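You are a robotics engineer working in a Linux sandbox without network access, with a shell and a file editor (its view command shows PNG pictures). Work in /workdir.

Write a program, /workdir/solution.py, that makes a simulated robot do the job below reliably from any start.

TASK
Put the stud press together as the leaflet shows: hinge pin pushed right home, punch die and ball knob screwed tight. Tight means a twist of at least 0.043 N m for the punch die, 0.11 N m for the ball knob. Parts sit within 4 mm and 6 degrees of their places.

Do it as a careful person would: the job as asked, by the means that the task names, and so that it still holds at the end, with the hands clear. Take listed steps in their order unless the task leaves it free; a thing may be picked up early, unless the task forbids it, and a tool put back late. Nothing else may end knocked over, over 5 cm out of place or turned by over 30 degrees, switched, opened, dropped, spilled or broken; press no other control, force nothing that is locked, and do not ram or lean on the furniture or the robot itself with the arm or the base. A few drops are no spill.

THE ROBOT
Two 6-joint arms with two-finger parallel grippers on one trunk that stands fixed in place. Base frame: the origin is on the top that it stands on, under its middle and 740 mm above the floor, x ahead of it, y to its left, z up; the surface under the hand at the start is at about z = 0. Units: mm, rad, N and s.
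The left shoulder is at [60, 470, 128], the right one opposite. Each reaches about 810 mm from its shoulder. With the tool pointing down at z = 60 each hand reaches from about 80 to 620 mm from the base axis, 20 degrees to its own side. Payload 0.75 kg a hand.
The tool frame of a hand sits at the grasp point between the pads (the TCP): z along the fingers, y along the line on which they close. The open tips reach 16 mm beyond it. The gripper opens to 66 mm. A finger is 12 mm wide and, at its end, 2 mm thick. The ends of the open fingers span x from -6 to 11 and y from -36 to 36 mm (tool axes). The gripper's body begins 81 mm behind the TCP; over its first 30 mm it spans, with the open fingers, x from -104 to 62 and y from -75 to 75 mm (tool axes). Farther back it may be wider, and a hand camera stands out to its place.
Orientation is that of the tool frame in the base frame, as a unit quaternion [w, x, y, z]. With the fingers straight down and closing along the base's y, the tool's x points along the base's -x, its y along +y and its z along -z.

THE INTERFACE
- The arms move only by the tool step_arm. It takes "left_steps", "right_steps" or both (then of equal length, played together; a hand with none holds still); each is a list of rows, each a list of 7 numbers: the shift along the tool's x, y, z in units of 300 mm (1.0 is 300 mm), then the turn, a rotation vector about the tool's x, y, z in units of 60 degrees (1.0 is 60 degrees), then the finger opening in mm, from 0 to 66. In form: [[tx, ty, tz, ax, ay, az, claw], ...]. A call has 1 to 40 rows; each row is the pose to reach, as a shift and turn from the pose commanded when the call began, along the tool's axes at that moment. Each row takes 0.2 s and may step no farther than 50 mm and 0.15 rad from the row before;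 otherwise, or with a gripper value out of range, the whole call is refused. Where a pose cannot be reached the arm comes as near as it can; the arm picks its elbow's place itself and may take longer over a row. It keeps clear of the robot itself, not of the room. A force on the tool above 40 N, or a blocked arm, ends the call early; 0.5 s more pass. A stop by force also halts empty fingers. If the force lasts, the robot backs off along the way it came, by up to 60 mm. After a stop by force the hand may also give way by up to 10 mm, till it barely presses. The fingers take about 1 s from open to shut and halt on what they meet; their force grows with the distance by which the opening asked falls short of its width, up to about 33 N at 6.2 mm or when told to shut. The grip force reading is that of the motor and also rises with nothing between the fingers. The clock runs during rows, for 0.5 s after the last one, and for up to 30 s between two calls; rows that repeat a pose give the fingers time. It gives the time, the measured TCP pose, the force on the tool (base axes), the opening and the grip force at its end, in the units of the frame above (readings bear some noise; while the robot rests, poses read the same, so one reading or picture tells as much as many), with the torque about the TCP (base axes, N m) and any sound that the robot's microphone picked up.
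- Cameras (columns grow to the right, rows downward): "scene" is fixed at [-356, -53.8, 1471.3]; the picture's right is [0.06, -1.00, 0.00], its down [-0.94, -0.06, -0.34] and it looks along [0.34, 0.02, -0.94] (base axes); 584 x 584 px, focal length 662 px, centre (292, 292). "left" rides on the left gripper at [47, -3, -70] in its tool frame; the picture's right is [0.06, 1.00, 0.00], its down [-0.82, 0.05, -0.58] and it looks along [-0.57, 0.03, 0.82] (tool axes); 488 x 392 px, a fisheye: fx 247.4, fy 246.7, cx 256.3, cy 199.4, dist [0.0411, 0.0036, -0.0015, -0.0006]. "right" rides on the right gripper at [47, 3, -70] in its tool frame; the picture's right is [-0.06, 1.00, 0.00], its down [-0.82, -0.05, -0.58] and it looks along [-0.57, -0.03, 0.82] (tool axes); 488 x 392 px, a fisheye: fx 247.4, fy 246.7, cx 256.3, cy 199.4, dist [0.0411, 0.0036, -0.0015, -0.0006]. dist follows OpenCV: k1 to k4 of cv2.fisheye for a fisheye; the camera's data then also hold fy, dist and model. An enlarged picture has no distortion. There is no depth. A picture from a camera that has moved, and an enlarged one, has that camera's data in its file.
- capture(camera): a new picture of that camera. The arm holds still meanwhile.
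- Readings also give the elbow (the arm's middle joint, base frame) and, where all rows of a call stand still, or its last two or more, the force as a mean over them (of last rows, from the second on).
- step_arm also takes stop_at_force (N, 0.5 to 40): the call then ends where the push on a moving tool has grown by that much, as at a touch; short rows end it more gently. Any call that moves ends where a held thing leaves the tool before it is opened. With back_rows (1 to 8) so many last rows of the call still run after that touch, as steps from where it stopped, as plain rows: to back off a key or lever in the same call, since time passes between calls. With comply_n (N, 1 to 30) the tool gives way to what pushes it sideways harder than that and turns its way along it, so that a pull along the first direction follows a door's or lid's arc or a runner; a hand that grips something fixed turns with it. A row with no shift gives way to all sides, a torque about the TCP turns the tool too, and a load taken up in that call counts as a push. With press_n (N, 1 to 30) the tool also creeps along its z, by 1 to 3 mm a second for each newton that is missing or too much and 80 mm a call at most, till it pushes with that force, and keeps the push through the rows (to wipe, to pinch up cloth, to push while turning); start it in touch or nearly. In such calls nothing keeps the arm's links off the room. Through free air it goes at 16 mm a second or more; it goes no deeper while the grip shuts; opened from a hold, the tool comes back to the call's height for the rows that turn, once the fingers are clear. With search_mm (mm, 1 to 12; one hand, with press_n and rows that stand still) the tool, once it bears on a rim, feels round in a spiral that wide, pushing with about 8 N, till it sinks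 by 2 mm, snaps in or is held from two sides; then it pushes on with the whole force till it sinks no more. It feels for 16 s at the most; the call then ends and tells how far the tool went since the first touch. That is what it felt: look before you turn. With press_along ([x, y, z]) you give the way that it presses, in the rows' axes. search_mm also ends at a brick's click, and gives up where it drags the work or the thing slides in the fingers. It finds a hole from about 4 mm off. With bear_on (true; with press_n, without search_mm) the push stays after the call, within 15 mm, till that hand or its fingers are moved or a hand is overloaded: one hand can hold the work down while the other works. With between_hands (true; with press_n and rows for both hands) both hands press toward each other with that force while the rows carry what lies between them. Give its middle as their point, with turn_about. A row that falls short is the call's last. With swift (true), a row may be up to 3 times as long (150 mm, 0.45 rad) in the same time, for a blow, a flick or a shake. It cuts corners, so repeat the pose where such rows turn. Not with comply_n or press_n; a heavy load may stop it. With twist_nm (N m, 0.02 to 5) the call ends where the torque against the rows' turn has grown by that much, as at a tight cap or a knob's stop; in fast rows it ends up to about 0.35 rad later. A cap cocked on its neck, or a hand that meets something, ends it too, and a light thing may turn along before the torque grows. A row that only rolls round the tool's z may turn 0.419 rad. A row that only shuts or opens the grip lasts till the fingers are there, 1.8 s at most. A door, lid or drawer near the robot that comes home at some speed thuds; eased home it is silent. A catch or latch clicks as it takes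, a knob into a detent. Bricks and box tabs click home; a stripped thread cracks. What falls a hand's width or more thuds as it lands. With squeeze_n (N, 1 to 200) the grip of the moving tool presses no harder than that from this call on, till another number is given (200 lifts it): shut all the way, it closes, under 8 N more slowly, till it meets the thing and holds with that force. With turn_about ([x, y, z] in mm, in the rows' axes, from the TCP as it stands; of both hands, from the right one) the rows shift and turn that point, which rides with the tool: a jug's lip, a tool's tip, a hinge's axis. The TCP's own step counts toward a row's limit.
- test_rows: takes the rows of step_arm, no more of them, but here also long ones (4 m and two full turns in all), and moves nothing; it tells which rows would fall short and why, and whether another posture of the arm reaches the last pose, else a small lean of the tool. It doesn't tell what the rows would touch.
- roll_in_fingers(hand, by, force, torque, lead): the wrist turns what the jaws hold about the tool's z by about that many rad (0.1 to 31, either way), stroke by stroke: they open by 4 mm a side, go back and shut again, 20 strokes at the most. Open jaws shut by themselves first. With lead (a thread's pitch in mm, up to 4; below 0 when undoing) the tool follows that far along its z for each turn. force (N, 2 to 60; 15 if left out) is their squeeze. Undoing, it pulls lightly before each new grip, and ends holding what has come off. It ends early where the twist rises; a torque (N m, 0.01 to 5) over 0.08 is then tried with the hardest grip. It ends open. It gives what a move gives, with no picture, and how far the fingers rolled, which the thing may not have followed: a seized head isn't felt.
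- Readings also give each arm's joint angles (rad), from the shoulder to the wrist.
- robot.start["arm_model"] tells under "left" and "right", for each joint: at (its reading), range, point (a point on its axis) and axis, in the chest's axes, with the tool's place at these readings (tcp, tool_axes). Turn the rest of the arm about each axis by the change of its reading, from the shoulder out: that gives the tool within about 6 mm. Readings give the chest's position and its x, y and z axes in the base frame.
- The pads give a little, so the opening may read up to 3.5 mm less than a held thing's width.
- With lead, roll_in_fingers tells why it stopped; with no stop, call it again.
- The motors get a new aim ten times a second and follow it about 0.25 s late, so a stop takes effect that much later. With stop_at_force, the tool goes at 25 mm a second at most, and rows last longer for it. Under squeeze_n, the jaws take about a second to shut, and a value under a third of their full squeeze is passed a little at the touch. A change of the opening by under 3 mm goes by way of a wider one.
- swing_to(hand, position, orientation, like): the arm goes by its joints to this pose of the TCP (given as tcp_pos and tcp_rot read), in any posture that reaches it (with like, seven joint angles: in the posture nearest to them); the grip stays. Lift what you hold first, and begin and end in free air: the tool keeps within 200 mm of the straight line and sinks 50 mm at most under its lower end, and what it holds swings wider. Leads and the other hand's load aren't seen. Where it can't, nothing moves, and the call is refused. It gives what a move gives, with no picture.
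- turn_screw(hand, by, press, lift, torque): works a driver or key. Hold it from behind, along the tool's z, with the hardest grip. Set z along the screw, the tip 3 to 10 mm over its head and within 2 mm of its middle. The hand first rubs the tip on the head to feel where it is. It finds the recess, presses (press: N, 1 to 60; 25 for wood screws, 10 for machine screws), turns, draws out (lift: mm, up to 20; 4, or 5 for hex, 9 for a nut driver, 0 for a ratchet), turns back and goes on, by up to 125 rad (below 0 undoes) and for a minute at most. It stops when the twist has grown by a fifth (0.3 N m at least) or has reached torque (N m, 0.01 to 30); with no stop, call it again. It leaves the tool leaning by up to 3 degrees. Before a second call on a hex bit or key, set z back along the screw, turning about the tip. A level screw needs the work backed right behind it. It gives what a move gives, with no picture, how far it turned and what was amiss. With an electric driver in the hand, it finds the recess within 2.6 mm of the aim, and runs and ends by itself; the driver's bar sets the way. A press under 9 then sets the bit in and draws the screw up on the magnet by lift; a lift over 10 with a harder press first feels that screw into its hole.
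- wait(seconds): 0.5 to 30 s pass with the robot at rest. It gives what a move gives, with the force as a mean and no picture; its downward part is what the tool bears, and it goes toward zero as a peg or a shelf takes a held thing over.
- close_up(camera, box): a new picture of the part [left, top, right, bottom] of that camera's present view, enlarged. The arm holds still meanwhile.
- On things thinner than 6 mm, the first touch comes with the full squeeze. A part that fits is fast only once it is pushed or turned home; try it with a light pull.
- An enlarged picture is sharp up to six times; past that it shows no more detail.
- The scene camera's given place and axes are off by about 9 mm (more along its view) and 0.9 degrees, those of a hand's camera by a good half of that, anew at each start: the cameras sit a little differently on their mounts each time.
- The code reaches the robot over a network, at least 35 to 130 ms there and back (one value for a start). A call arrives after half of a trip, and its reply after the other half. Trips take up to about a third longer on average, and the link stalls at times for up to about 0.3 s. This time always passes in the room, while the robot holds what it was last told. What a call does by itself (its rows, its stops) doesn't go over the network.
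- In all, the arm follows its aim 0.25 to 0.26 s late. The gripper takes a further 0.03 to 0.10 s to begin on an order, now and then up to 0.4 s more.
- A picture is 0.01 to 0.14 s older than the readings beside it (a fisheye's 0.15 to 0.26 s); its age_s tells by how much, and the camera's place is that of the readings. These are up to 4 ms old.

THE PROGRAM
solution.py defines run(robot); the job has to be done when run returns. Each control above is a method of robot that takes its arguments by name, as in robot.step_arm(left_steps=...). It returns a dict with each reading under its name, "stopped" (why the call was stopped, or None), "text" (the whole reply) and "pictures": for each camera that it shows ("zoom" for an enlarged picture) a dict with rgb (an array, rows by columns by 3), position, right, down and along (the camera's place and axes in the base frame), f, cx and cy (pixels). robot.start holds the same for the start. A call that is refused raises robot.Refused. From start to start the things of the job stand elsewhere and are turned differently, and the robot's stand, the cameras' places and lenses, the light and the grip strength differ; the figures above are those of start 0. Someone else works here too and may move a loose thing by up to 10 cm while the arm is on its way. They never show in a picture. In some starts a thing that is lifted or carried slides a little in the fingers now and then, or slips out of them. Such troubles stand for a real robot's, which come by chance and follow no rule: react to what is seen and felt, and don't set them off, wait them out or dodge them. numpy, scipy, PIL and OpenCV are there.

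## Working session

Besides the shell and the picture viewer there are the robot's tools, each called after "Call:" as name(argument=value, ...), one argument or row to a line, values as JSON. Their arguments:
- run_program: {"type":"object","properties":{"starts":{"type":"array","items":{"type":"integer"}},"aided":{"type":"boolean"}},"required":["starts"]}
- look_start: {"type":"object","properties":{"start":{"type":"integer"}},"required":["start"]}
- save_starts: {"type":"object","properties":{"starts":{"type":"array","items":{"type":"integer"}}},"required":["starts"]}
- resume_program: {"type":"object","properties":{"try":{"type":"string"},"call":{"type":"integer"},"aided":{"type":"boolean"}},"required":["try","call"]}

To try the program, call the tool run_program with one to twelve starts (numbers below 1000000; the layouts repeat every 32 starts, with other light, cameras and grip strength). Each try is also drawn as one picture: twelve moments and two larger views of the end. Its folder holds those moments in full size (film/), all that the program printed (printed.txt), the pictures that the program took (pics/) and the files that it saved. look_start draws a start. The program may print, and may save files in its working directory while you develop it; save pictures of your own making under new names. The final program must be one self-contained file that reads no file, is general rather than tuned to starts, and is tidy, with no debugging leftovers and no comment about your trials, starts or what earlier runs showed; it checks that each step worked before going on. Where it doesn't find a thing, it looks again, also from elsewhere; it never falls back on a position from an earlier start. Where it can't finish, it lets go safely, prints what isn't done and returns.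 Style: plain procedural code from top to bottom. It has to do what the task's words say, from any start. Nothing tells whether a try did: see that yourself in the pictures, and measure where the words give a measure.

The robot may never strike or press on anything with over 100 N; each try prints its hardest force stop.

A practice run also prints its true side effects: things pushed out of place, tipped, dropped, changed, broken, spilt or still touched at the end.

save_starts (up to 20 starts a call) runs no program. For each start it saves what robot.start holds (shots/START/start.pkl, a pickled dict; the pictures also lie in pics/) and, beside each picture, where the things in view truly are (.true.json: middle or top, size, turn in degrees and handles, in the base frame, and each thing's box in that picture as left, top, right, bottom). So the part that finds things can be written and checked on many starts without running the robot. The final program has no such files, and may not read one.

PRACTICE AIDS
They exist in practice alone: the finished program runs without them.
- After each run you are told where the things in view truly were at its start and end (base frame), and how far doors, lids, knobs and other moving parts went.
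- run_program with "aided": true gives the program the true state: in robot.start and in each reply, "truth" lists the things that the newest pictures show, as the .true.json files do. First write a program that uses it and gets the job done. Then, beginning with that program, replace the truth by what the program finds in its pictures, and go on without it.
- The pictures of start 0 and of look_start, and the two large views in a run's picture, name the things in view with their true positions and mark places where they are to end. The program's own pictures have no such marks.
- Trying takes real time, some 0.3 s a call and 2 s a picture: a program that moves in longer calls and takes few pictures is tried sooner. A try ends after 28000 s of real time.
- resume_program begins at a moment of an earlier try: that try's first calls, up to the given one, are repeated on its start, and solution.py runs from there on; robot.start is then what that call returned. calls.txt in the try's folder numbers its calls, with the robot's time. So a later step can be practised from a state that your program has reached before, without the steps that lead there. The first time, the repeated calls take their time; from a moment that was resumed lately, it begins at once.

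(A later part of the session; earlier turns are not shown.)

```bash
cd /workdir && cat src/a_math.py src/b_arm.py src/e_things.py
```

```text
"""Puts the stud press together: cup die, spring, ram, punch die, lever, hinge pin, ball knob.

Lengths are in mm, angles in rad, poses are 4 x 4 matrices in the base frame.
"""
from types import SimpleNamespace

import cv2
import numpy as np
from scipy.spatial.transform import Rotation

HANDS = ("left", "right")
EX, EY, EZ = np.eye(3)
DEG = np.pi / 180


# ---------------------------------------------------------------- poses

def unit(v):
    v = np.asarray(v, float)
    return v / np.maximum(np.linalg.norm(v, axis=-1, keepdims=True), 1e-12)


def norm(v):
    return np.linalg.norm(v, axis=-1)


def wrap(angle):
    return (angle + np.pi) % (2 * np.pi) - np.pi


def heading(angle):
    return np.stack([np.cos(angle), np.sin(angle), 0 * np.asarray(angle, float)], -1)


def azimuth(v):
    return np.arctan2(v[..., 1], v[..., 0])


def rotation(vector):
    return cv2.Rodrigues(np.array(vector, float))[0]


def rotvec(R):
    return Rotation.from_matrix(R[..., :3, :3]).as_rotvec()


def pose(R=np.eye(3), p=(0, 0, 0)):
    T = np.zeros(np.broadcast_shapes(np.shape(R)[:-2], np.shape(p)[:-1]) + (4, 4))
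    T[..., :3, :3], T[..., :3, 3], T[..., 3, 3] = R, p, 1
    return T


def shift(x, y, z):
    return pose(p=np.stack(np.broadcast_arrays(x, y, z), -1))


def turn(axis, angle):
    """The turn, or an array of turns, about a unit axis through the origin."""
    K, angle = np.cross(np.eye(3), axis), np.asarray(angle, float)[..., None, None]
    return pose(np.eye(3) + np.sin(angle) * K + (1 - np.cos(angle)) * (K @ K))


SPINS = turn(EZ, np.arange(0, 360, 10) * DEG)


def standing(x, y, z=0.0, yaw=0.0):
    return shift(x, y, z) @ turn(EZ, yaw)


def aimed(z, x, p=(0, 0, 0)):
    """The pose at p with this z axis, and its x axis as near to x as can be."""
    z = unit(z)
    y = unit(np.cross(z, x))
    return pose(np.stack(np.broadcast_arrays(np.cross(y, z), y, z), -1), p)


def inv(T):
    R = np.swapaxes(T[..., :3, :3], -1, -2)
    return pose(R, -(R @ T[..., :3, 3:])[..., 0])


def apply(T, points):
    """The points, given in the axes of T (or of each T), in the outer axes."""
    moved = np.asarray(points, float) @ np.swapaxes(T[..., :3, :3], -1, -2)
    return moved + (T[..., None, :3, 3] if T.ndim > 2 and np.ndim(points) > 1 else T[..., :3, 3])


def nudge(T, d):
    """T shifted by d[:3] and turned by d[3:] about its own origin, in the outer axes."""
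    return pose(rotation(d[3:]) @ T[:3, :3], T[:3, 3] + d[:3])


def offset(A, B):
    """The nudge that takes pose A to pose B."""
    return np.concatenate([B[..., :3, 3] - A[..., :3, 3], rotvec(B @ inv(A))], -1)


def between(A, B, share):
    return nudge(A, offset(A, B) * share)


def angle_between(a, b):
    return np.arccos(np.clip(np.dot(unit(a), unit(b)), -1, 1))


def carry(arm):
    """Maps a nudge at one point to the nudge of a point that lies this far from it."""
    M = np.eye(6)
    M[:3, 3:] = np.cross(np.eye(3), arm).T
    return M


# ---------------------------------------------------------------- the arms and their errors

SHOULDER = {"left": np.array([60.0, 470.0, 128.0]), "right": np.array([60.0, -470.0, 128.0])}
JOINT_SIGN = {"left": np.array([-1, 1, 1, -1, 1, -1.0]), "right": np.ones(6)}
UPPER_ARM, FOREARM, HAND_LENGTH, CRANK = 305.9, 299.9, 199.8, 0.1961
JOINT_LOW = np.array([-2.4, -1.7, 0.55, -2.95, 0.2, -2.95])
JOINT_HIGH = np.array([2.4, 1.15, 2.95, 2.95, 2.12, 2.95])

# From shoulder to TCP: (turns or slides, axis, joint, fixed value, how far off it may be).
CHAIN = [(0, 0, None, 0, 1.0), (0, 1, None, 0, 1.0), (0, 2, None, 0, 1.0),
         (1, 0, None, 0, 0.003), (1, 1, None, 0, 0.003), (1, 2, 0, 0, 0.03),
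         (1, 0, None, 0, 0.002), (1, 1, 1, CRANK, 0.02), (0, 2, None, UPPER_ARM, 1.0),
         (1, 0, None, 0, 0.002), (1, 1, 2, -CRANK, 0.02), (0, 2, None, FOREARM, 1.0),
         (1, 2, 3, 0, 0.05), (1, 0, None, 0, 0.002), (1, 1, 4, 0, 0.04),
         (1, 0, None, 0, 0.002), (1, 2, 5, 0, 0.05), (0, 2, None, HAND_LENGTH, 0.3)]
JOINT_LINKS = [i for i, link in enumerate(CHAIN) if link[2] is not None]
MOUNT_DOUBT = [5.0] * 3 + [0.008] * 3
ARM_DOUBT = np.array([link[4] for link in CHAIN] + MOUNT_DOUBT)


def chain_pose(hand, q, errors):
    """The TCP at motor angles q, and its nudge for a unit of each error."""
    R, p = np.eye(3), SHOULDER[hand]
    axes, points = [], []
    for (turns, axis, joint, value, _), error in zip(CHAIN, errors):
        value = value + error + (0 if joint is None else q[joint])
        axes.append(R[:, axis])
        points.append(p)
        if turns:
            R = R @ rotation(np.eye(3)[axis] * value)
        else:
            p = p + R[:, axis] * value
    axes = np.array(axes)
    turning = np.array([[link[0]] for link in CHAIN])
    moves = np.where(turning, np.cross(axes, p - np.array(points)), axes)
    return pose(R, p), np.hstack([moves, axes * turning]).T


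def arm_points(hand, q):
    """Elbow, wrist and TCP pose of the ideal arm, for one posture or an array of them."""
    q = np.moveaxis(q, -1, 0)
    T = turn(EZ, q[0])
    elbow = SHOULDER[hand] + (T @ turn(EY, q[1] + CRANK))[..., :3, 2] * UPPER_ARM
    T = T @ turn(EY, q[1] + q[2])
    wrist = elbow + T[..., :3, 2] * FOREARM
    T = T @ turn(EZ, q[3]) @ turn(EY, q[4]) @ turn(EZ, q[5])
    return elbow, wrist, pose(T[..., :3, :3], wrist + T[..., :3, 2] * HAND_LENGTH)


def ideal_pose(hand, q):
    return arm_points(hand, q)[2]


def ideal_joints(hand, T):
    """The ideal arm's angles for T, with the elbow up; a straight arm where T is too far."""
    d = T[..., :3, 3] - HAND_LENGTH * T[..., :3, 2] - SHOULDER[hand]
    far = np.clip(norm(d), 30, UPPER_ARM + FOREARM - 0.01)
    rise = np.arctan2(norm(d[..., :2]), d[..., 2])
    upper = rise - np.arccos((UPPER_ARM ** 2 + far ** 2 - FOREARM ** 2) / (2 * UPPER_ARM * far))
    fore = rise + np.arccos((FOREARM ** 2 + far ** 2 - UPPER_ARM ** 2) / (2 * FOREARM * far))
    M = turn(EY, -fore) @ turn(EZ, -azimuth(d)) @ T
    return np.stack([azimuth(d), upper - CRANK, fore - upper + CRANK,
                     np.arctan2(M[..., 1, 2], M[..., 0, 2]), np.arccos(np.clip(M[..., 2, 2], -1, 1)),
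                     np.arctan2(M[..., 2, 1], -M[..., 2, 0])], -1)


def joint_room(hand, q):
    """How far each posture is from the ends of the joints' ranges and from above the shoulder."""
    wrist = arm_points(hand, q)[1] - SHOULDER[hand]
    out = np.sum(wrist * heading(q[..., 0]), -1)
    return np.minimum(np.minimum(q - JOINT_LOW, JOINT_HIGH - q).min(-1), (out - 110) / 300)


arms = {hand: SimpleNamespace(errors=np.zeros(len(ARM_DOUBT)), play=np.zeros(6), drag=np.full(6, 0.9),
                              opening=66.0, held=None, greens=[]) for hand in HANDS}


def tool_pose(hand, q=None):
    """Where the TCP truly is, by what is known of the arm's errors."""
    return chain_pose(hand, arms[hand].q if q is None else q, arms[hand].errors)[0]


def rough_joints(hand, T):
    """Motor angles for T, or an array of poses, to about a millimetre."""
    return ideal_joints(hand, T) - arms[hand].errors[JOINT_LINKS]


def exact_joints(hand, T):
    q = rough_joints(hand, T)
    for _ in range(2):
        reached, rates = chain_pose(hand, q, arms[hand].errors)
        q = q + np.clip(np.linalg.lstsq(rates[:, JOINT_LINKS], offset(reached, T), rcond=1e-6)[0], -0.1, 0.1)
    return q


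def motor_angles(hand, reply):
    """The motor angles that agree best with the rounded readings of joints and TCP."""
    q = np.delete(reply[hand + "_joint angles"], 2) * JOINT_SIGN[hand]
    read = pose(Rotation.from_quat(np.roll(reply[hand + "_tcp_rot"], -1)).as_matrix(), reply[hand + "_tcp_pos"])
    reached, rates = chain_pose(hand, q, np.zeros(len(CHAIN)))
    weight = 1 / np.array([0.1] * 3 + [6e-4] * 3 + [3e-4] * 6)
    A, b = np.vstack([rates[:, JOINT_LINKS], np.eye(6)]), np.append(offset(reached, read), np.zeros(6))
    return q + np.linalg.lstsq(A * weight[:, None], b * weight, rcond=None)[0]


# ---------------------------------------------------------------- the things and the room

# The frame's axes: x to its front, y to its left, z up the ram's axis from the table.
SIDEWAYS = aimed(-EY, EX)
ANVIL_TOP, HEAD_BOTTOM, HEAD_TOP = 35.1, 99.9, 149.7
HINGE = np.array([-53.6, 0.0, 198.3])
FRAME_MIDDLE = shift(-35, 0, 0)
CHEEK = [(-38, 148), arc(HINGE[0], HINGE[2], 12.9, 3, 177, 15), (-69.4, 148)]
FRAME = [prism([arc(37, 34, 18, 0, 90, 15), arc(-107, 34, 18, 90, 180, 15), arc(-107, -34, 18, 180, 270, 15),
                arc(37, -34, 18, 270, 360, 15)], 1.8, 15.4, bevel=2),
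         prism([(-119.2, 12), (-48.9, 12), (-72, 35.8), (-74, 43.8), arc(-58, 92.1, 16, 180, 100, 20), (-16.3, 114),
                (-16.3, 149.4), arc(-81, 119.4, 30, 90, 175, 17)], -15.1, 15.1, SIDEWAYS, 1),
         rod(18.8, HEAD_BOTTOM, HEAD_TOP, bevel=0.6),
         prism(CHEEK, 5.4, 15.3, SIDEWAYS, 0.5), prism(CHEEK, -15.3, -5.4, SIDEWAYS, 0.5)]
FRAME_OUTLINE = shape(FRAME, 4, tint=blue)
FRAME_HOLES = [(5.4, shift(0, 0, ANVIL_TOP)), (8.4, shift(0, 0, HEAD_TOP)), (8.4, aimed(-EZ, EX, HEAD_BOTTOM * EZ))]
FRAME_HOLES += [(4.1, aimed(side * EY, EX, HINGE + side * 15.3 * EY)) for side in (-1, 1)]

# A round part's z is its axis, with the end that is low or goes in first at 0; the knob's 0 is its middle.
# Its `colours` each reach up to a height on that axis.
# The lever's origin is its eye; its x points to the bend and its y to the side to which it bends.
STUD = aimed(heading(30 * DEG), EZ, (186.3, 62.7, 0))
LEVER = [arc(0, 0, 10.1, 90, 270, 15), (80.8, -10), (189.8, 56.6), (182.8, 68.8), (75.1, 10)]


def tray(x, y):
    """The floor and the rim of a tray with these half sizes."""
    rims = [((-x, -y), (4.5 - x, y)), ((x - 4.5, -y), (x, y)), ((-x, -y), (x, 4.5 - y)), ((-x, y - 4.5), (x, y))]
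    return [block((-x, -y, 0), (x, y, 6))] + [block((*a, 0), (*b, 11)) for a, b in rims]


MODELS = {
    "frame": shape(FRAME + [rod(17.8, 15, ANVIL_TOP)], 2.5, FRAME_HOLES, inner=True),
    "cup": shape([rod(5, 0, 16, bevel=1.2), rod(11, 15, 28.8, bevel=0.8)], 1.5, inner=True, colours=[(brass, 99)]),
    "spring": shape([rod(11.1, 0, 30, bevel=1.2)], 1.5, [(8.8, shift(0, 0, 28.8)), (8.8, aimed(-EZ, EX, 1.2 * EZ))],
                    colours=[(grey, 99)]),
    "ram": shape([rod(8, 0, 88.5, bevel=0.8), rod(13.6, 87.7, 95.8, bevel=0.6)], 2, inner=True, colours=[(grey, 99)]),
    "punch": shape([rod(2.95, 0, 10, bevel=0.8), rod(7.55, 9, 27.6, bevel=0.2), rod(5.3, 20, 30)], 1.2, inner=True, colours=[(brass, 99)]),
    "pin": shape([rod(3.9, 0, 41, bevel=2), rod(7.85, 38.6, 56.2, bevel=0.6)], 1.5, inner=True,
                 colours=[(shiny, 38), (dark, 99)]),
    "knob": shape([rod(16.45, -16.45, 16.45, bevel=16.44)], 2, colours=[(red, 99)]),
    "lever": shape([prism(LEVER, -5, 5), rod(3.85, -1, 11, STUD, 1)], 3,
                   [(4.2, shift(0, 0, 5)), (4.2, aimed(-EZ, EX, -5 * EZ))], inner=True, colours=[(grey, 99)]),
    "die tray": shape(tray(112.5, 80) + [block((-40, -60, 6), (80, 60, 46)), block((-95, -20, 6), (-65, 20, 14)),
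                                        rod(7.5, 46, 58, shift(-15, -35, 0), 0.8)], 5,
                      [(8.4, shift(55, 35, 46)), (4.4, shift(55, -35, 46)), (7.9, shift(-80, 0, 14))], inner=True),
    "lever tray": shape(tray(140, 95) + [block((x - 5, -62, 6), (x + 5, 62, 18)) for x in (-50, 80)]
                        + [rod(3, 6, 18, shift(-92, 55, 0))], 6, inner=True),
    "leaflet": shape([prism([(0, 0), (193, 0), (147, 267), (140, 267)], -210, 210, SIDEWAYS)], 5,
                     tint=white),
}

TABLE = [block((-900, -1200, -300), (1200, 1200, 0))]
ROOM = [block((-900, 600, 0), (1200, 1200, 1500)), block((660, -1200, 0), (1200, 1200, 1500)),
        rod(48, 0, 130), rod(38, 0, 1500), block((-120, -34, 0), (0, 34, 1500))]
ROOM += [rod(radius, 0, height, standing(*SHOULDER[hand][:2])) for hand in HANDS
         for radius, height in ((112, 25), (70, 170))]

# Until they are found, these things count as filling all the room that they may take.
UNSEEN = {"frame": [block((40, -150, 0), (350, 170, 215))], "die tray": [block((-100, 0, 0), (350, 420, 105))],
          "lever tray": [block((-100, -400, 0), (350, 0, 45))],
          "leaflet": [prism([(285, 0), (600, 0), (600, 270), (430, 270)], -360, 360, SIDEWAYS)]}

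# Where each part belongs, in the frame's axes.
PLACES = {"cup": shift(0, 0, ANVIL_TOP - 15), "spring": shift(0, 0, HEAD_TOP), "ram": shift(0, 0, 92),
          "punch": aimed(-EZ, EX, 100.5 * EZ), "lever": shift(*HINGE) @ SIDEWAYS, "pin": aimed(EY, EX, HINGE - 23.3 * EY)}
PLACES["knob"] = PLACES["lever"] @ STUD @ shift(0, 0, 15)

world, mounted = {}, []


def note_frame(T):
    """Notes the frame's pose, and with it those of the parts on it."""
    world.update({name: T @ PLACES[name] for name in mounted}, frame=T)


def obstacles(skip=(), unseen=True):
    """The solids of the room and of the things on the table."""
    solids = ROOM + TABLE * ("table" not in skip)
    solids += [solid for name in UNSEEN if unseen and name not in world for solid in UNSEEN[name]]
    return solids + [solid for name, T in world.items() if name not in skip for solid in placed(MODELS[name]["solids"], T)]


def hand_limbs(opening):
    """The hand as tapered rods in the tool's axes: two ends and two radii each."""
    limbs = [((x, -62, -80), (x, 62, -80), 15, 15) for x in (-8, 8)]
    limbs += [((0, -42, -108), (0, 42, -108), 27, 27), ((0, 0, -125), (0, 0, -200), 36, 42),
              ((25, 0, -89), (51, 0, -87), 7, 14), ((-42, 0, -128), (-84, 0, -122), 18, 31)]
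    for side in (-1, 1):
        tip, root = side * (opening / 2 + 1.2), side * (opening / 2 + 17)
        limbs += [((4 * x, tip, 14), (17 * x, root, -55), 2, 10) for x in (-1, 0, 1)]
    return limbs


def hand_balls(opening):
    balls = []
    for a, b, ra, rb in hand_limbs(opening):
        count = int(norm(np.subtract(a, b)) / (0.6 * (ra + rb))) + 2
        balls.append(np.linspace((*a, ra), (*b, rb), count))
    return np.vstack(balls)


def finger_solids(gap):
    """The two fingers, a little enlarged, in the tool's axes."""
    return [block((-6.5 - 0.28 * up, gap / 2 - 0.5, 17 - up), (6.5 + 0.28 * up, gap / 2 + 3 + 0.4 * up, 25 - up), T)
            for up in (8, 16, 24, 32, 40, 48, 56, 64, 72, 80) for T in (np.eye(4), turn(EZ, np.pi))]


def limb_solid(a, b, radius):
    T = aimed(np.subtract(b, a), (0.3, 0.5, 0.7), a)
    return rod(radius, -radius, norm(np.subtract(b, a)) + radius, T, radius - 0.1)


def arm_solids(hand, skip=()):
    """The arm where it stands, with what it holds."""
    arm = arms[hand]
    elbow, wrist, T = arm_points(hand, arm.q + arm.errors[JOINT_LINKS])
    solids = [limb_solid(a, b, (ra + 2 * rb) / 3) for a, b, ra, rb in hand_limbs(arm.gap)]
    if arm.held and arm.held not in skip:
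        solids += placed(MODELS[arm.held]["solids"], arm.grip)
    return placed(solids, T) + [limb_solid(SHOULDER[hand], elbow, 42), limb_solid(elbow, wrist, 42)]


def other(hand):
    return HANDS[1 - HANDS.index(hand)]


def surroundings(hand, skip=()):
    return obstacles(skip) + ([] if other(hand) in skip else arm_solids(other(hand), skip))


def clearance(hand, q, solids, opening=None, load=None):
    """How far the arm keeps from the solids in each posture, up to 30 mm.

    `load` is the name of a held thing and its pose in the tool's axes.
    """
    elbow, wrist, T = arm_points(hand, np.atleast_2d(q) + arms[hand].errors[JOINT_LINKS])
    balls = hand_balls(arms[hand].opening if opening is None else opening)
    if load:
        rim = MODELS[load[0]]["edges"][:, :3]
        balls = np.vstack([balls, np.pad(apply(load[1], rim[::len(rim) // 60 + 1]), ((0, 0), (0, 1)))])
    share = np.linspace(0, 1, 8)[:, None]
    links = [elbow[:, None] + (wrist - elbow)[:, None] * share,
             elbow[:, None] + (SHOULDER[hand] - elbow)[:, None] * share[1:4]]
    points = np.concatenate([apply(T, balls[:, :3])] + links, 1)
    radii = np.append(balls[:, 3], [42.0] * 11)
    gaps = np.zeros(points.shape[:2])
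    for group, far in ((radii <= 10, 40), (radii > 10, 72)):
        gaps[:, group] = distance_to(solids, points[:, group].reshape(-1, 3), far).reshape(len(T), -1)
    return np.minimum((gaps - radii).min(1), 30)
```

```bash
cd /workdir && cat src/f_motion.py
```

```text
# ---------------------------------------------------------------- moving

class Setback(Exception):
    """A step did not work out."""


link = SimpleNamespace(robot=None, dice=np.random.default_rng(0))


def take_readings(reply):
    for hand, arm in arms.items():
        arm.q = motor_angles(hand, reply)
        arm.goal = getattr(arm, "goal", arm.q)
        arm.gap, arm.squeeze = reply[hand + "_finger_gap"], reply[hand + "_finger_force"]
        arm.force, arm.torque = np.array(reply[hand + "_contact_force"]), np.array(reply[hand + "_torque"])
    return reply


def give(hand, q):
    """How far each joint sags under the arm's weight, and half the width of the band in which friction holds it."""
    elbow, wrist, T = arm_points(hand, q)
    fore, tool = unit(wrist - elbow), T[:3, 2]
    wrist_loads = -np.cross([fore, unit(np.cross(fore, tool)), tool], 6.4 * tool - 1.6 * T[:3, 0])[:, 2]
    elbow, wrist, tip = (np.array([elbow, wrist, T[:3, 3]]) - SHOULDER[hand]) @ heading(q[0]) / 1000
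    upper, lower = 0.7 * elbow + 1.2 * wrist + 0.5 * tip, 1.2 * wrist + 0.5 * tip - 1.7 * elbow
    sag = np.array([0, 24 * upper, 20 * lower, *wrist_loads])
    band = np.array([5.0, 3.0 + 10 * abs(upper), 4.8 + 6 * abs(lower), 3.0, 2.6, 5.0])
    return sag / 1000, band * arms[hand].drag / 1000


def motor_aim(hand, q, play):
    """What the motors must be told, to stand at q with their friction taken up by so much."""
    sag, band = give(hand, q)
    return q - sag + play * band


def rows_between(start, poses, opening):
    steps = inv(start) @ poses
    return np.column_stack([steps[:, :3, 3] / 300, rotvec(steps) / (60 * DEG), [opening] * len(steps)]).tolist()


def drive(hand, path, opening=None, rest=0, lean=False, **options):
    """Leads the motors through the postures of `path`, one a row, making up for each joint's sag and friction.

    The path counts from where the arm stands; with `lean`, from where it was last sent,
    so that a push on something stays on.
    """
    arm = arms[hand]
    arm.opening = float(np.clip(arm.opening if opening is None else opening, 0, 66))
    if not lean:
        arm.play = np.clip(arm.play + 0.6 * (arm.goal - arm.q) / give(hand, arm.q)[1], -1, 1)
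        arm.goal = arm.q
    path = list(path) or [arm.goal]
    path += path[-1:] * rest
    for first in range(0, len(path), 40):
        aims, plays, before = [motor_aim(hand, arm.goal, arm.play)], [], arm.goal
        for q in path[first:first + 40]:
            plays.append(np.clip((plays or [arm.play])[-1] + (q - before) / 5e-4, -1, 1))
            aims.append(motor_aim(hand, q, plays[-1]))
            before = q
        poses = ideal_pose(hand, np.array(aims))
        rows = rows_between(poses[0], poses[1:], arm.opening)
        reply = take_readings(link.robot.step_arm(**{hand + "_steps": rows}, **options))
        arm.goal, arm.play, arm.swing = before, plays[-1], plays[-1] - arm.play
        if reply["stopped"] or "press_n" in options:
            arm.goal, arm.play = arm.q, np.zeros(6)
            break
    return reply


def load_of(hand):
    return (arms[hand].held, arms[hand].grip) if arms[hand].held else None


def paced(hand, corners, solids):
    """Rows along straight lines in joint space that start and end gently and pass the solids slowly."""
    fine = np.vstack([corners[:1]] + [np.linspace(a, b, 41)[1:] for a, b in zip(corners, corners[1:])])
    poses = ideal_pose(hand, fine)
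    steps = offset(poses[:-1], poses[1:])
    cost = np.max([norm(steps[:, :3]) / 38, norm(steps[:, 3:]) / 0.115, np.abs(np.diff(fine, axis=0)).max(1) / 0.17], 0)
    cost *= 1 + 2 * ramp(clearance(hand, fine[1:], solids, load=load_of(hand)), 30, 12)
    done = np.append(0, np.cumsum(cost + 1e-9))
    count = int(done[-1] + 2.2)
    speed = np.minimum(np.minimum(np.arange(count) + 1, count - np.arange(count)) / 2.5, 1)
    marks = np.cumsum(speed) / speed.sum() * done[-1]
    return np.stack([np.interp(marks, done, column) for column in fine.T], 1)


def side_step(hand, q):
    """A random posture near q, mostly higher up or drawn back."""
    dice, T = link.dice, ideal_pose(hand, q)
    kind, size = dice.integers(5), dice.uniform(0.3, 1.5)
    if kind == 0:
        return ideal_joints(hand, moved(back(T, 50 * size), z=dice.uniform(0, 30)))
    if kind == 1:
        return ideal_joints(hand, moved(T, *size * dice.normal((0, 0, 60), 30)))
    if kind == 2:
        return q + size * dice.normal((0, -0.15, 0, 0, 0, 0), 0.04)
    if kind == 3:
        return q + size * dice.normal((0, -0.1, 0, 0, 0, 0), (0.12, 0.12, 0.15, 0.3, 0.3, 0.5))
    return q + (dice.uniform(JOINT_LOW, JOINT_HIGH) - q) * 0.3 * size


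def find_route(hand, start, end, solids):
    """Corners of a way through joint space that keeps clear of the solids, or None."""
    room = min(joint_room(hand, start), 0) - 0.03
    ends = clearance(hand, [start, end], solids, load=load_of(hand))
    scale, margin = np.array([600, 600, 500, 220, 220, 110]), 22

    def free(a, b):
        q = np.linspace(a, b, int(norm((b - a) * scale) / 16) + 2)
        need = [gap - 2 + 0.004 * margin * np.maximum(norm((q - tip) * scale) - 25, 0) for gap, tip in zip(ends, (start, end))]
        need = np.minimum(np.minimum(*need), margin)
        return np.all(joint_room(hand, q) > room) and all(
            np.all(clearance(hand, q[part], solids, load=load_of(hand)) > need[part])
            for part in (slice(None, None, -4), slice(None)))

    if free(start, end):
        return [start, end]
    trees = [[[start]], [[end]]]
    for count in range(900):
        margin = 22 - count / 75
        grown, facing = trees[count % 2], trees[1 - count % 2]
        base = grown[link.dice.integers(len(grown))]
        q = side_step(hand, base[-1])
        if free(base[-1], q):
            grown.append(base + [q])
            for branch in sorted(facing, key=lambda way: norm((way[-1] - q) * scale))[:2]:
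                if free(q, branch[-1]):
                    route = grown[-1] + branch[::-1]
                    route = route[::-1] if count % 2 else route
                    for i in range(len(route) - 2, 0, -1):
                        if free(route[i - 1], route[i + 1]):
                            del route[i]
                    return route
    return None


def go_to_best(hand, poses, cost, skip=(), opening=None, rest=0):
    """Travels through free air to the cheapest pose that there is a way to, and tells which it was."""
    solids = surroundings(hand, skip)
    arms[hand].opening = arms[hand].opening if opening is None else opening
    for i in np.argsort(cost)[:5]:
        route = np.isfinite(cost[i]) and find_route(hand, arms[hand].q, exact_joints(hand, poses[i]), solids)
        if route:
            reply = drive(hand, paced(hand, np.array(route), solids), rest=rest)
            if reply["stopped"]:
                raise Setback(f"the {hand} arm was stopped on its way: {reply['stopped']}")
            return i
    raise Setback(f"the {hand} arm has no free way")


def travel(hand, target, **options):
    go_to_best(hand, [target], [0], **options)


def line(hand, start, end, step, pivot=np.eye(4)):
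    """Postures in which a point of the tool goes straight from one pose to another."""
    a, b = start @ pivot, end @ pivot
    d = offset(a, b)
    count = int(max(norm(d[:3]) / step, norm(d[3:]) / min(0.1, step / 150))) + 1
    return [exact_joints(hand, between(a, b, (k + 1) / count) @ inv(pivot)) for k in range(count)]


def slide(hand, target, step=10.0, lean=False, pivot=np.eye(4), **options):
    """Goes straight to a pose, by so many mm a row."""
    start = tool_pose(hand, arms[hand].goal if lean else None)
    return drive(hand, line(hand, start, target, step, pivot), lean=lean, **options)


def settle(hand, target, within=0.8, tries=6, weights=(1, 1, 1), pivot=np.eye(4)):
    """Corrects the arm until a point of the tool rests at the target, leaving alone the joints that are right.

    From how far a joint falls short where it turns back, its friction is learnt.
    """
    arm = arms[hand]
    aim = exact_joints(hand, target)
    for left in range(tries, -1, -1):
        reached, rates = chain_pose(hand, arm.q, arm.errors)
        miss = offset(reached @ pivot, target @ pivot)
        there = norm(miss[:3] * weights) < within and norm(miss[3:]) < 0.012 * max(within, 1)
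        if there or not left:
            return there
        rates = carry(reached[:3, :3] @ pivot[:3, 3]) @ rates[:, JOINT_LINKS] * np.append(weights, [60] * 3)[:, None]
        moving = np.abs(aim - arm.q) * norm(rates.T) > np.array([2.0, 2.0, 1.6, 0, 0, 0]) * within
        step = np.zeros(6)
        step[moving] = np.linalg.lstsq(rates[:, moving], rates @ (aim - arm.q), rcond=0.05)[0]
        step[np.abs(step) * norm(rates.T) < 0.3 * within] = 0
        drive(hand, np.linspace(arm.q, arm.q + np.clip(step, -0.06, 0.06), 3)[1:])
        short = np.clip((arm.goal - arm.q) / give(hand, arm.q)[1], -1, 1)
        arm.drag = np.clip(arm.drag * (1 + 0.12 * arm.swing * short), 0.5, 1.4)


def set_fingers(hand, opening, lean=False, **options):
    return drive(hand, [], opening, rest=2, lean=lean, **options)


def roll(hand, angle, step=0.4, **options):
    """Turns the wrist alone, by so many rad a row."""
    arm, count = arms[hand], int(abs(angle) / step) + 1
    rows = [[0, 0, 0, 0, 0, angle * (k + 1) / count / (60 * DEG), arm.opening] for k in range(count)]
    reply = take_readings(link.robot.step_arm(**{hand + "_steps": rows}, **options))
    arm.goal = arm.q if reply["stopped"] else arm.goal + angle * np.eye(6)[5]
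    arm.play[5] = 0
    return reply


def moved(T, x=0.0, y=0.0, z=0.0):
    """T shifted along the base's axes."""
    return shift(x, y, z) @ T


def back(T, distance):
    """T drawn back along its own z."""
    return T @ shift(0, 0, -distance)


def posture_cost(hand, q):
    """Grows toward the ends of the joints' ranges, a straight wrist and a stretched arm."""
    room = joint_room(hand, q)
    cost = 12 * ramp(room, 0.35, 0) ** 2 + 6 * ramp(q[..., 4], 0.7, 0.2) + 4 * ramp(q[..., 2], 1.2, 0.5)
    return np.where(room > 0, cost + 0.4 * np.abs(q[..., 3]) + 0.2 * np.abs(q[..., 5]), np.inf)


def rate_poses(hand, poses, solids, opening=None, load=None, want=15.0, need=2.0):
    """The cost of each row of poses that the arm has to pass in turn; infinite where it cannot."""
    q = rough_joints(hand, poses)
    cost = posture_cost(hand, q).max(1)
    cost[np.abs(np.diff(q, axis=1)).max((1, 2), initial=0) > 1.5] = np.inf
    gap = np.full(len(q), 30.0)
    for k in range(q.shape[1]):
        i = np.flatnonzero(np.isfinite(cost) & (gap > need))
        if len(i):
            gap[i] = np.minimum(gap[i], clearance(hand, q[i, k], solids, opening, load))
    return np.where(gap > need, cost + 20 * ramp(gap, want, need) ** 2, np.inf)


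def park(hand):
    side = np.sign(SHOULDER[hand][1])
    travel(hand, aimed(-EZ, -heading(-0.5 * side), (270, 360 * side, 300)))
```

```bash
cd /workdir && cat src/g_sight.py src/i_hold.py
```

```text
# ---------------------------------------------------------------- looking, and learning the arms' errors

CAMERA = shift(47, 0, -70) @ turn(EY, -35 * DEG) @ turn(EZ, np.pi / 2)
ARM_NOISE = np.diag([0.25] * 3 + [0.0012] * 3) ** 2
survey = SimpleNamespace(sightings=[], stands=[], doubt=np.diag(np.tile(ARM_DOUBT, 2) ** 2))


def as_view(hand, picture):
    """A picture with the posture in which it was taken."""
    arm = arms[hand]
    told = pose(np.stack([picture["right"], picture["down"], picture["along"]], 1), picture["position"])
    lens = {key: picture[key] for key in ("f", "fy", "cx", "cy", "dist", "model") if key in picture}
    if not hasattr(arm, "mount"):
        arm.mount = inv(ideal_pose(hand, arm.q)) @ pose(rotation(rotvec(told)), told[:3, 3])
        arm.lens, arm.size = lens, np.array(picture["rgb"].shape[1::-1])
    return dict(rgb=balanced(picture["rgb"], arm.greens), lens=lens, hand=hand, q=arm.q, gap=arm.gap)


def snap(hand):
    return as_view(hand, link.robot.capture(camera=hand)["pictures"][hand])


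def zoom(hand, points, radius):
    """An enlarged picture of the balls round the points."""
    arm = arms[hand]
    X = apply(inv(tool_pose(hand) @ mount_pose(hand)), np.atleast_2d(points))
    uv, reach = project(dict(lens=arm.lens), X), arm.lens["f"] * radius / norm(X)[:, None]
    low, high = (uv - reach).min(0), (uv + reach).max(0)
    half = np.clip(max(high - low) / 2, 42, 190)
    middle = np.clip((low + high) / 2, half, arm.size - half)
    box = np.round([*middle - half, *middle + half]).tolist()
    return as_view(hand, link.robot.close_up(camera=hand, box=box)["pictures"]["zoom"])


def mount_pose(hand):
    return nudge(arms[hand].mount, arms[hand].errors[-6:])


def camera_pose(view):
    return tool_pose(view["hand"], view["q"]) @ mount_pose(view["hand"])


def camera_rates(view, point):
    """The camera's pose, and how each of the arm's errors moves a point that it sees."""
    T, rates = chain_pose(view["hand"], view["q"], arms[view["hand"]].errors)
    camera = T @ mount_pose(view["hand"])
    from_camera = carry(point - camera[:3, 3])
    rates = np.hstack([carry(point - T[:3, 3]) @ rates, from_camera @ np.kron(np.eye(2), T[:3, :3])])
    both = np.zeros((6, len(survey.doubt)))
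    first = HANDS.index(view["hand"]) * len(ARM_DOUBT)
    both[:, first:first + len(ARM_DOUBT)] = rates
    return camera, both, from_camera @ ARM_NOISE @ from_camera.T


def stand_rates(index):
    """How x, y and yaw of one of the frame's stands move it."""
    rates = np.zeros((6, len(survey.doubt)))
    rates[[0, 1, 5], 2 * len(ARM_DOUBT) + 3 * index + np.arange(3)] = 1
    return rates


def new_stand(T, mm, rad):
    """Notes that the frame now stands near T."""
    survey.stands.append(np.array([T[0, 3], T[1, 3], azimuth(T[:3, 0])]))
    survey.doubt = np.pad(survey.doubt, (0, 3))
    survey.doubt[-3:, -3:] = np.diag([mm, mm, rad]) ** 2
    note_frame(standing(T[0, 3], T[1, 3], 0, azimuth(T[:3, 0])))


def adjust():
    """Finds the errors of both arms and the frame's stands that explain all sightings best."""
    belief = 1 / np.append(np.tile(ARM_DOUBT, 2), [100, 100, 1] * len(survey.stands)) ** 2
    for _ in range(4):
        A = np.diag(belief)
        b = -belief * np.pad(np.append(*(arms[hand].errors for hand in HANDS)), (0, 3 * len(survey.stands)))
        for seen in survey.sightings:
            x, y, yaw = survey.stands[seen["stand"]]
            T = standing(x, y, 0, yaw)
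            camera, rates, noise = camera_rates(seen, T[:3, 3])
            rates = stand_rates(seen["stand"]) - rates
            miss = offset(T, camera @ seen["pose"])
            weight = np.linalg.solve(np.eye(6) + seen["gained"] @ noise, seen["gained"])
            weight = weight / (1 + seen.get("misfit", 0) / 30)
            A, b = A + rates.T @ weight @ rates, b + rates.T @ weight @ miss
            seen["terms"] = rates, miss, weight
        survey.doubt = np.linalg.inv(A)
        step = survey.doubt @ b
        for seen in survey.sightings:
            rates, miss, weight = seen.pop("terms")
            seen["misfit"] = (miss - rates @ step) @ weight @ (miss - rates @ step)
        for hand, part in zip(HANDS, step[:2 * len(ARM_DOUBT)].reshape(2, -1)):
            arms[hand].errors = arms[hand].errors + part
        survey.stands = list(survey.stands + step[2 * len(ARM_DOUBT):].reshape(-1, 3))
    x, y, yaw = survey.stands[-1]
    note_frame(standing(x, y, 0, yaw))


def screens(view, skip=()):
    """What may hide a thing in the view: the fingers, what they hold, the other arm and the known things."""
    arm, solids = arms[view["hand"]], finger_solids(view["gap"])
    if arm.held and arm.held not in skip:
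        solids += placed(MODELS[arm.held]["solids"], arm.grip)
    solids = placed(solids, tool_pose(view["hand"], view["q"])) + ROOM[2:]
    for name, T in world.items():
        if name not in skip:
            solids += placed(MODELS[name]["solids"], T)
    return solids + arm_solids(other(view["hand"]), skip)


def outline_score(view, camera, tinted, model, T, shifts, reach):
    """For T moved by each shift: how much more of the tint lies just inside its outline than outside."""
    points, _, out = contour(model, apply(inv(T), camera[:3, 3]))
    every = len(points) // 100 + 1
    points, out = apply(T, points[::every]), out[::every] @ T[:3, :3].T
    sides = points + shifts[:, None] + np.reshape([-reach, reach], (2, 1, 1, 1)) * out
    uv = project(view, apply(inv(camera), sides.reshape(-1, 3)).reshape(sides.shape))
    inside, outside = sample(tinted, uv)
    return np.mean((inside - outside) * in_picture(view, uv[1]), -1)


def grid(span, pitch, T=np.eye(4), levels=(0,)):
    """Shifts that cover a square in the xy plane of T, at each of the levels."""
    steps = np.arange(-(span // pitch), span // pitch + 1) * pitch
    return np.stack(np.meshgrid(steps, steps, levels), -1).reshape(-1, 3) @ T[:3, :3].T


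def facing(camera, point):
    """A pose whose xy plane lies across the camera's line of sight to the point."""
    return aimed(point - camera[:3, 3], (0.3, 0.5, 0.7))


def outline_search(view, model, guesses, span):
    """Each guess shifted over the table to where its outline suits the model's tint best; the best first."""
    camera, tinted = camera_pose(view), cv2.GaussianBlur(model["tint"](view["rgb"]), (0, 0), 2.0)
    found = []
    for T in guesses:
        for shifts, reach in ((grid(span, 10), 6.3), (grid(16, 4), 4.3)):
            scores = outline_score(view, camera, tinted, model, T, shifts, reach)
            T = moved(T, *shifts[scores.argmax()])
        found.append((scores.max(), T))
    return [T for _, T in sorted(found, key=lambda item: -item[0])]


def fit_frame(view, T):
    """Fits the frame's outline in the view, starting from T. Returns a sighting."""
    camera, rates, noise = camera_rates(view, T[:3, 3])
    rates = stand_rates(len(survey.stands) - 1) - rates
    doubt = 2 * (rates @ survey.doubt @ rates.T + noise)
    middle = apply(T, (-40, 0, 100))
    spread = np.sqrt(np.trace((carry(middle - T[:3, 3]) @ doubt @ carry(middle - T[:3, 3]).T)[:3, :3]))
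    if spread > 4:
        shifts = grid(min(2 * spread, 45), 3, facing(camera, middle))
        tinted = cv2.GaussianBlur(blue(view["rgb"]), (0, 0), 1.5)
        T = moved(T, *shifts[outline_score(view, camera, tinted, FRAME_OUTLINE, T, shifts, 4).argmax()])
    reaches = [reach for reach in (11, 8, 6, 6, 4) if reach < 2 * spread + 3] + [3, 2.5, 1.5]
    T, gained, share = fit_edges([view], [camera], [screens(view, ["frame"])], FRAME_OUTLINE, T, doubt, reaches)
    miss = offset(world["frame"], T)
    surprise = miss @ gained @ np.linalg.solve(np.eye(6) + doubt @ gained, miss)
    return dict(hand=view["hand"], q=view["q"], pose=inv(camera) @ T, gained=gained, share=share,
                stand=len(survey.stands) - 1, good=share > 0.6 and surprise < 25)


def sight_frame(view):
    """Learns from the frame's outline in the view. Tells whether it was where it should be."""
    seen = fit_frame(view, world["frame"])
    if seen["good"]:
        survey.sightings.append(seen)
        adjust()
    return seen["good"]


def search_frame(view, guesses, span):
    """Looks for the frame round the guesses and, if it is there, takes that as its stand."""
    new_stand(guesses[0], 20, 0.12)
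    fits = []
    for T in outline_search(view, FRAME_OUTLINE, guesses, span)[:6]:
        world["frame"] = T
        fits.append((fit_frame(view, T), T))
    seen, T = max(fits, key=lambda fit: fit[0]["share"] * fit[0]["good"])
    survey.stands[-1][:] = T[0, 3], T[1, 3], azimuth(T[:3, 0])
    if seen["good"] and seen["share"] > 0.7:
        survey.sightings.append(seen)
        adjust()
        return True
    del world["frame"]
    return False


def viewpoints(hand, target, distances, elevations, count=300, above=6.0):
    """Random tool poses whose camera shows the target so many degrees above its axis, and what each costs."""
    dice = link.dice
    rise = dice.uniform(*elevations, count) * DEG
    away = heading(dice.uniform(-np.pi, np.pi, count)) * np.cos(rise)[:, None] + np.outer(np.sin(rise), EZ)
    away[:, :2] += 0.3 * unit(SHOULDER[hand] - target)[..., :2] * np.cos(rise)[:, None]
    eyes = target + unit(away) * dice.uniform(*distances, (count, 1))
    poses = aimed(target - eyes, dice.normal(size=(count, 3)), eyes) @ turn(EX, -above * DEG) @ inv(CAMERA)
    cost = rate_poses(hand, poses[:, None], surroundings(hand), load=load_of(hand), want=30, need=20)
    cost += 1.5 * np.abs(rough_joints(hand, poses) - arms[hand].q).max(1)
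    return poses[np.isfinite(cost)], cost[np.isfinite(cost)]


def study_frame(hand, count):
    """Looks at the frame from the sides that tell most about the arm's errors. Tells how often it fitted."""
    fitted = 0
    for _ in range(count):
        middle = apply(world["frame"], (-40, 0, 100))
        poses, cost = viewpoints(hand, middle, (230, 300), (10, 65))
        for i, T in enumerate(poses):
            _, rates, noise = camera_rates(dict(hand=hand, q=rough_joints(hand, T)), middle)
            rates = stand_rates(len(survey.stands) - 1) - rates
            cost[i] -= 2.5 * np.linalg.slogdet(rates @ survey.doubt @ rates.T + 2 * noise)[1]
        go_to_best(hand, poses, cost, rest=2)
        fitted += sight_frame(snap(hand))
    return fitted


def find_frame(hand):
    """Looks at the middle of the table, from one side after another, until the frame is found."""
    world.pop("frame", None)
    guesses = standing(200, 0, 0, np.arange(0, 360, 10) * DEG) @ inv(FRAME_MIDDLE)
    for _ in range(6):
        go_to_best(hand, *viewpoints(hand, np.array([200, 0, 90]), (330, 380), (30, 50)), rest=2)
        if search_frame(snap(hand), guesses, 140):
            return
    raise Setback("the frame was not found")


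def find_leaflet():
    """Finds the leaflet's stand, so that the arms can keep clear of it."""
    model, guesses = MODELS["leaflet"], standing(350, 0, 0, np.arange(-20, 21, 4) * DEG)
    doubt = np.diag([10, 10, 1, 0.005, 0.005, 0.05]) ** 2
    for hand in HANDS * 3:
        poses, cost = viewpoints(hand, np.array([400, 0, 120]), (400, 480), (30, 60), 600, 12)
        go_to_best(hand, poses, cost + 0.05 * np.abs((poses @ CAMERA)[:, :2, 3] - (80, 0)).sum(1), rest=2)
        view = snap(hand)
        park(hand)
        fits = [fit_edges([view], [camera_pose(view)], [screens(view)], model, T, doubt, (12, 8, 6, 4, 3), 1.5)
                for T in outline_search(view, model, guesses, 170)[:3]]
        T, _, share = max(fits, key=lambda fit: fit[2])
        if share > 0.6:
            world["leaflet"] = T
            return
    raise Setback("the leaflet was not found")


# ---------------------------------------------------------------- taking and holding

def round_grasps(height, leans, short):
    """Tool poses in a round part's axes: at that height on its axis, leaning from it by each angle.

    A lean above 0 has the camera on the upper side. The TCP stays `short` mm before the axis.
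    """
    return shift(0, 0, height) @ turn(EY, np.pi + np.asarray(leans) * DEG) @ shift(0, 0, -short)


def approach(tools):
    """Each tool pose with the poses that lead up to it."""
    return np.stack([tools, back(tools, 20), back(tools, 45)], 1)


def choose_grasp(hand, name, grasps, opening, width, place, ways=(0,), skip=(), spins=SPINS, T=None):
    """The tool pose in which to take a part, so that it can also be brought to its place.

    `place` is where the part has to go, from each of the `ways` (mm along its axis).
    """
    solids, later = surroundings(hand, [name]), obstacles([name, *skip])
    best, best_cost = None, np.inf
    for grasp in grasps:
        tools = (world[name] if T is None else T) @ spins @ grasp
        cost = rate_poses(hand, approach(tools), solids, opening, want=8, need=0.5)
        if cost.min() < best_cost:
            tools_there = place @ spins[:, None] @ shift(0, 0, np.array(ways)) @ grasp
            cost += rate_poses(hand, tools_there, later, width + 8, want=8, need=0.5).min()
        if cost.min() < best_cost:
            best, best_cost = tools[cost.argmin()], cost.min()
    return best, best_cost


def reach_in(hand, tool):
    """Brings the open fingers from just before a tool pose to it."""
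    slide(hand, back(tool, 8), 10)
    settle(hand, back(tool, 8), 1.2, 3)
    slide(hand, tool, 4)
    settle(hand, tool, 1.0, 3)


def take(hand, name, tool, opening):
    """Closes the fingers on a part at this tool pose, after a last look at it."""
    arm, model, T = arms[hand], MODELS[name], world[name]
    travel(hand, back(tool, 45), opening=opening)
    settle(hand, back(tool, 45), 2.5, 2)
    view = zoom(hand, apply(T, model["middle"]), model["radius"] + 12)
    shifts = grid(7, 1, facing(camera_pose(view), T[:3, 3]))
    seen, share = home_in(name, [view], [T], shifts, np.diag([2.5, 2.5, 1.2, 0.004, 0.004, 0.03]) ** 2, slack=0.3)
    if share < 0.45:
        del world[name]
        raise Setback(f"the {name} is not where it was")
    tool, world[name] = seen @ inv(T) @ tool, seen
    reach_in(hand, tool)
    miss = offset(np.eye(4), inv(tool_pose(hand)) @ tool)
    drive(hand, [], 0, rest=1)
    arm.held, arm.grip = name, nudge(np.eye(4), miss * (1, 0, 1, 0, 1, 0)) @ inv(tool) @ world.pop(name)


def held_pose(hand):
    return tool_pose(hand) @ arms[hand].grip


def anchored(view, name):
    """The camera's pose as the edges of a known thing in the view tell it, and the share of them found."""
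    camera, T = camera_pose(view), world[name]
    aim = apply(camera, pixel_rays(view, np.array(view["rgb"].shape[1::-1]) / 2))
    doubt = np.diag([2.0] * 3 + [0.003] * 3) ** 2
    seen, share = home_in(name, [view], [T], grid(4, 0.8, facing(camera, aim)), doubt, slack=0.01)
    return T @ inv(seen) @ camera, share


def gauge(hand, views, anchor):
    """Measures in the views where the held part is, against a thing that stands fast. Tells the share found."""
    arm, tool = arms[hand], tool_pose(hand)
    cameras, shares = zip(*(anchored(view, anchor) for view in views))
    axes = carry(tool[:3, :3] @ (arm.grip[:3, 3] - 6 * EZ)) @ np.kron(np.eye(2), tool[:3, :3])
    doubt = axes @ np.diag([2.5, 1.5, 2.5, 0.002, 0.1, 0.004]) ** 2 @ axes.T
    pivot, fits = tool @ shift(0, 0, 8), []
    for span, turns in ((4, (0, -4, 4)), (14, (0, -4, 4, -8, 8, -13, 13, -20, 20))):
        guesses = pivot @ turn(EY, np.array(turns) * DEG) @ inv(pivot) @ tool @ arm.grip
        shifts = grid(span, 1.3, tool @ SIDEWAYS, (-1.3, 0, 1.3))
        fits.append(home_in(arm.held, views, guesses, shifts, doubt * (span / 4) ** 2, list(cameras), slack=0.15))
        if fits[0][1] > 0.8:
            break
    T, share = fits[-1] if fits[-1][1] > fits[0][1] + 0.1 else fits[0]
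    arm.grip = inv(tool) @ T
    return share, list(cameras)


def tool_for(hand, place, gap=0.0):
    """The tool pose that has the held round part at its place, drawn back along its axis by the gap."""
    T = aimed(place[:3, 2], held_pose(hand)[:3, 0], place[:3, 3])
    return T @ shift(0, 0, gap) @ inv(arms[hand].grip)


def bring(hand, place, gap, ways, skip=()):
    """Carries the held round part to a gap before its place, spun so that the hand has room along the `ways`."""
    arm = arms[hand]
    tools = place @ SPINS[:, None] @ shift(0, 0, np.array([gap, *ways])) @ inv(arm.grip)
    cost = rate_poses(hand, tools, surroundings(hand, skip), arm.gap + 8, want=10, need=0)
    go_to_best(hand, tools[:, 0], cost)


def let_go(hand, opening):
    """Takes the strain off the arm, opens the fingers and draws them back."""
    arm = arms[hand]
    slide(hand, tool_pose(hand), 5, lean=True)
    if arm.held:
        world[arm.held], arm.held = held_pose(hand), None
    set_fingers(hand, opening)
    slide(hand, back(tool_pose(hand), 40), 8)


def line_up(hand, place, gap, mouth, anchor="frame", radius=38):
    """Holds the part a gap before its place, as both hands' cameras see it. `mouth` is where it goes in."""
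    arm, watcher = arms[hand], other(hand)
    settle(hand, tool_for(hand, place, gap), 1.5, 3, pivot=arm.grip)
    own = dict(hand=hand, q=arm.q)
    points = mouth + np.outer([2, 6, 12, 20], place[:3, 2])
    go_and_see(watcher, points, (130, 190), (5, 35), [arm.held], [own], 80)
    for _ in range(3):
        views = [zoom(side, points[1], radius) for side in (hand, watcher)]
        gauge(hand, views, anchor)
        target = tool_for(hand, place, gap)
        miss = offset(held_pose(hand), target @ arm.grip)
        settle(hand, target, 0.5, 5, 1 - 0.7 * np.abs(place[:3, 2]), arm.grip)
        if norm(miss[:3]) < 2.5 and norm(miss[3:]) < 0.04:
            return


def gap_left(hand, place):
    """How far the held part is from its place, along the place's axis."""
    return apply(inv(place), held_pose(hand)[:3, 3])[2]


def feel_in(hand, place, force=5, width=5):
    """Presses the held part toward its place and feels round for the hole."""
    along = -place[:3, 2] @ tool_pose(hand)[:3, :3]
    drive(hand, [], rest=8, press_n=force, press_along=along.tolist(), search_mm=width)
```

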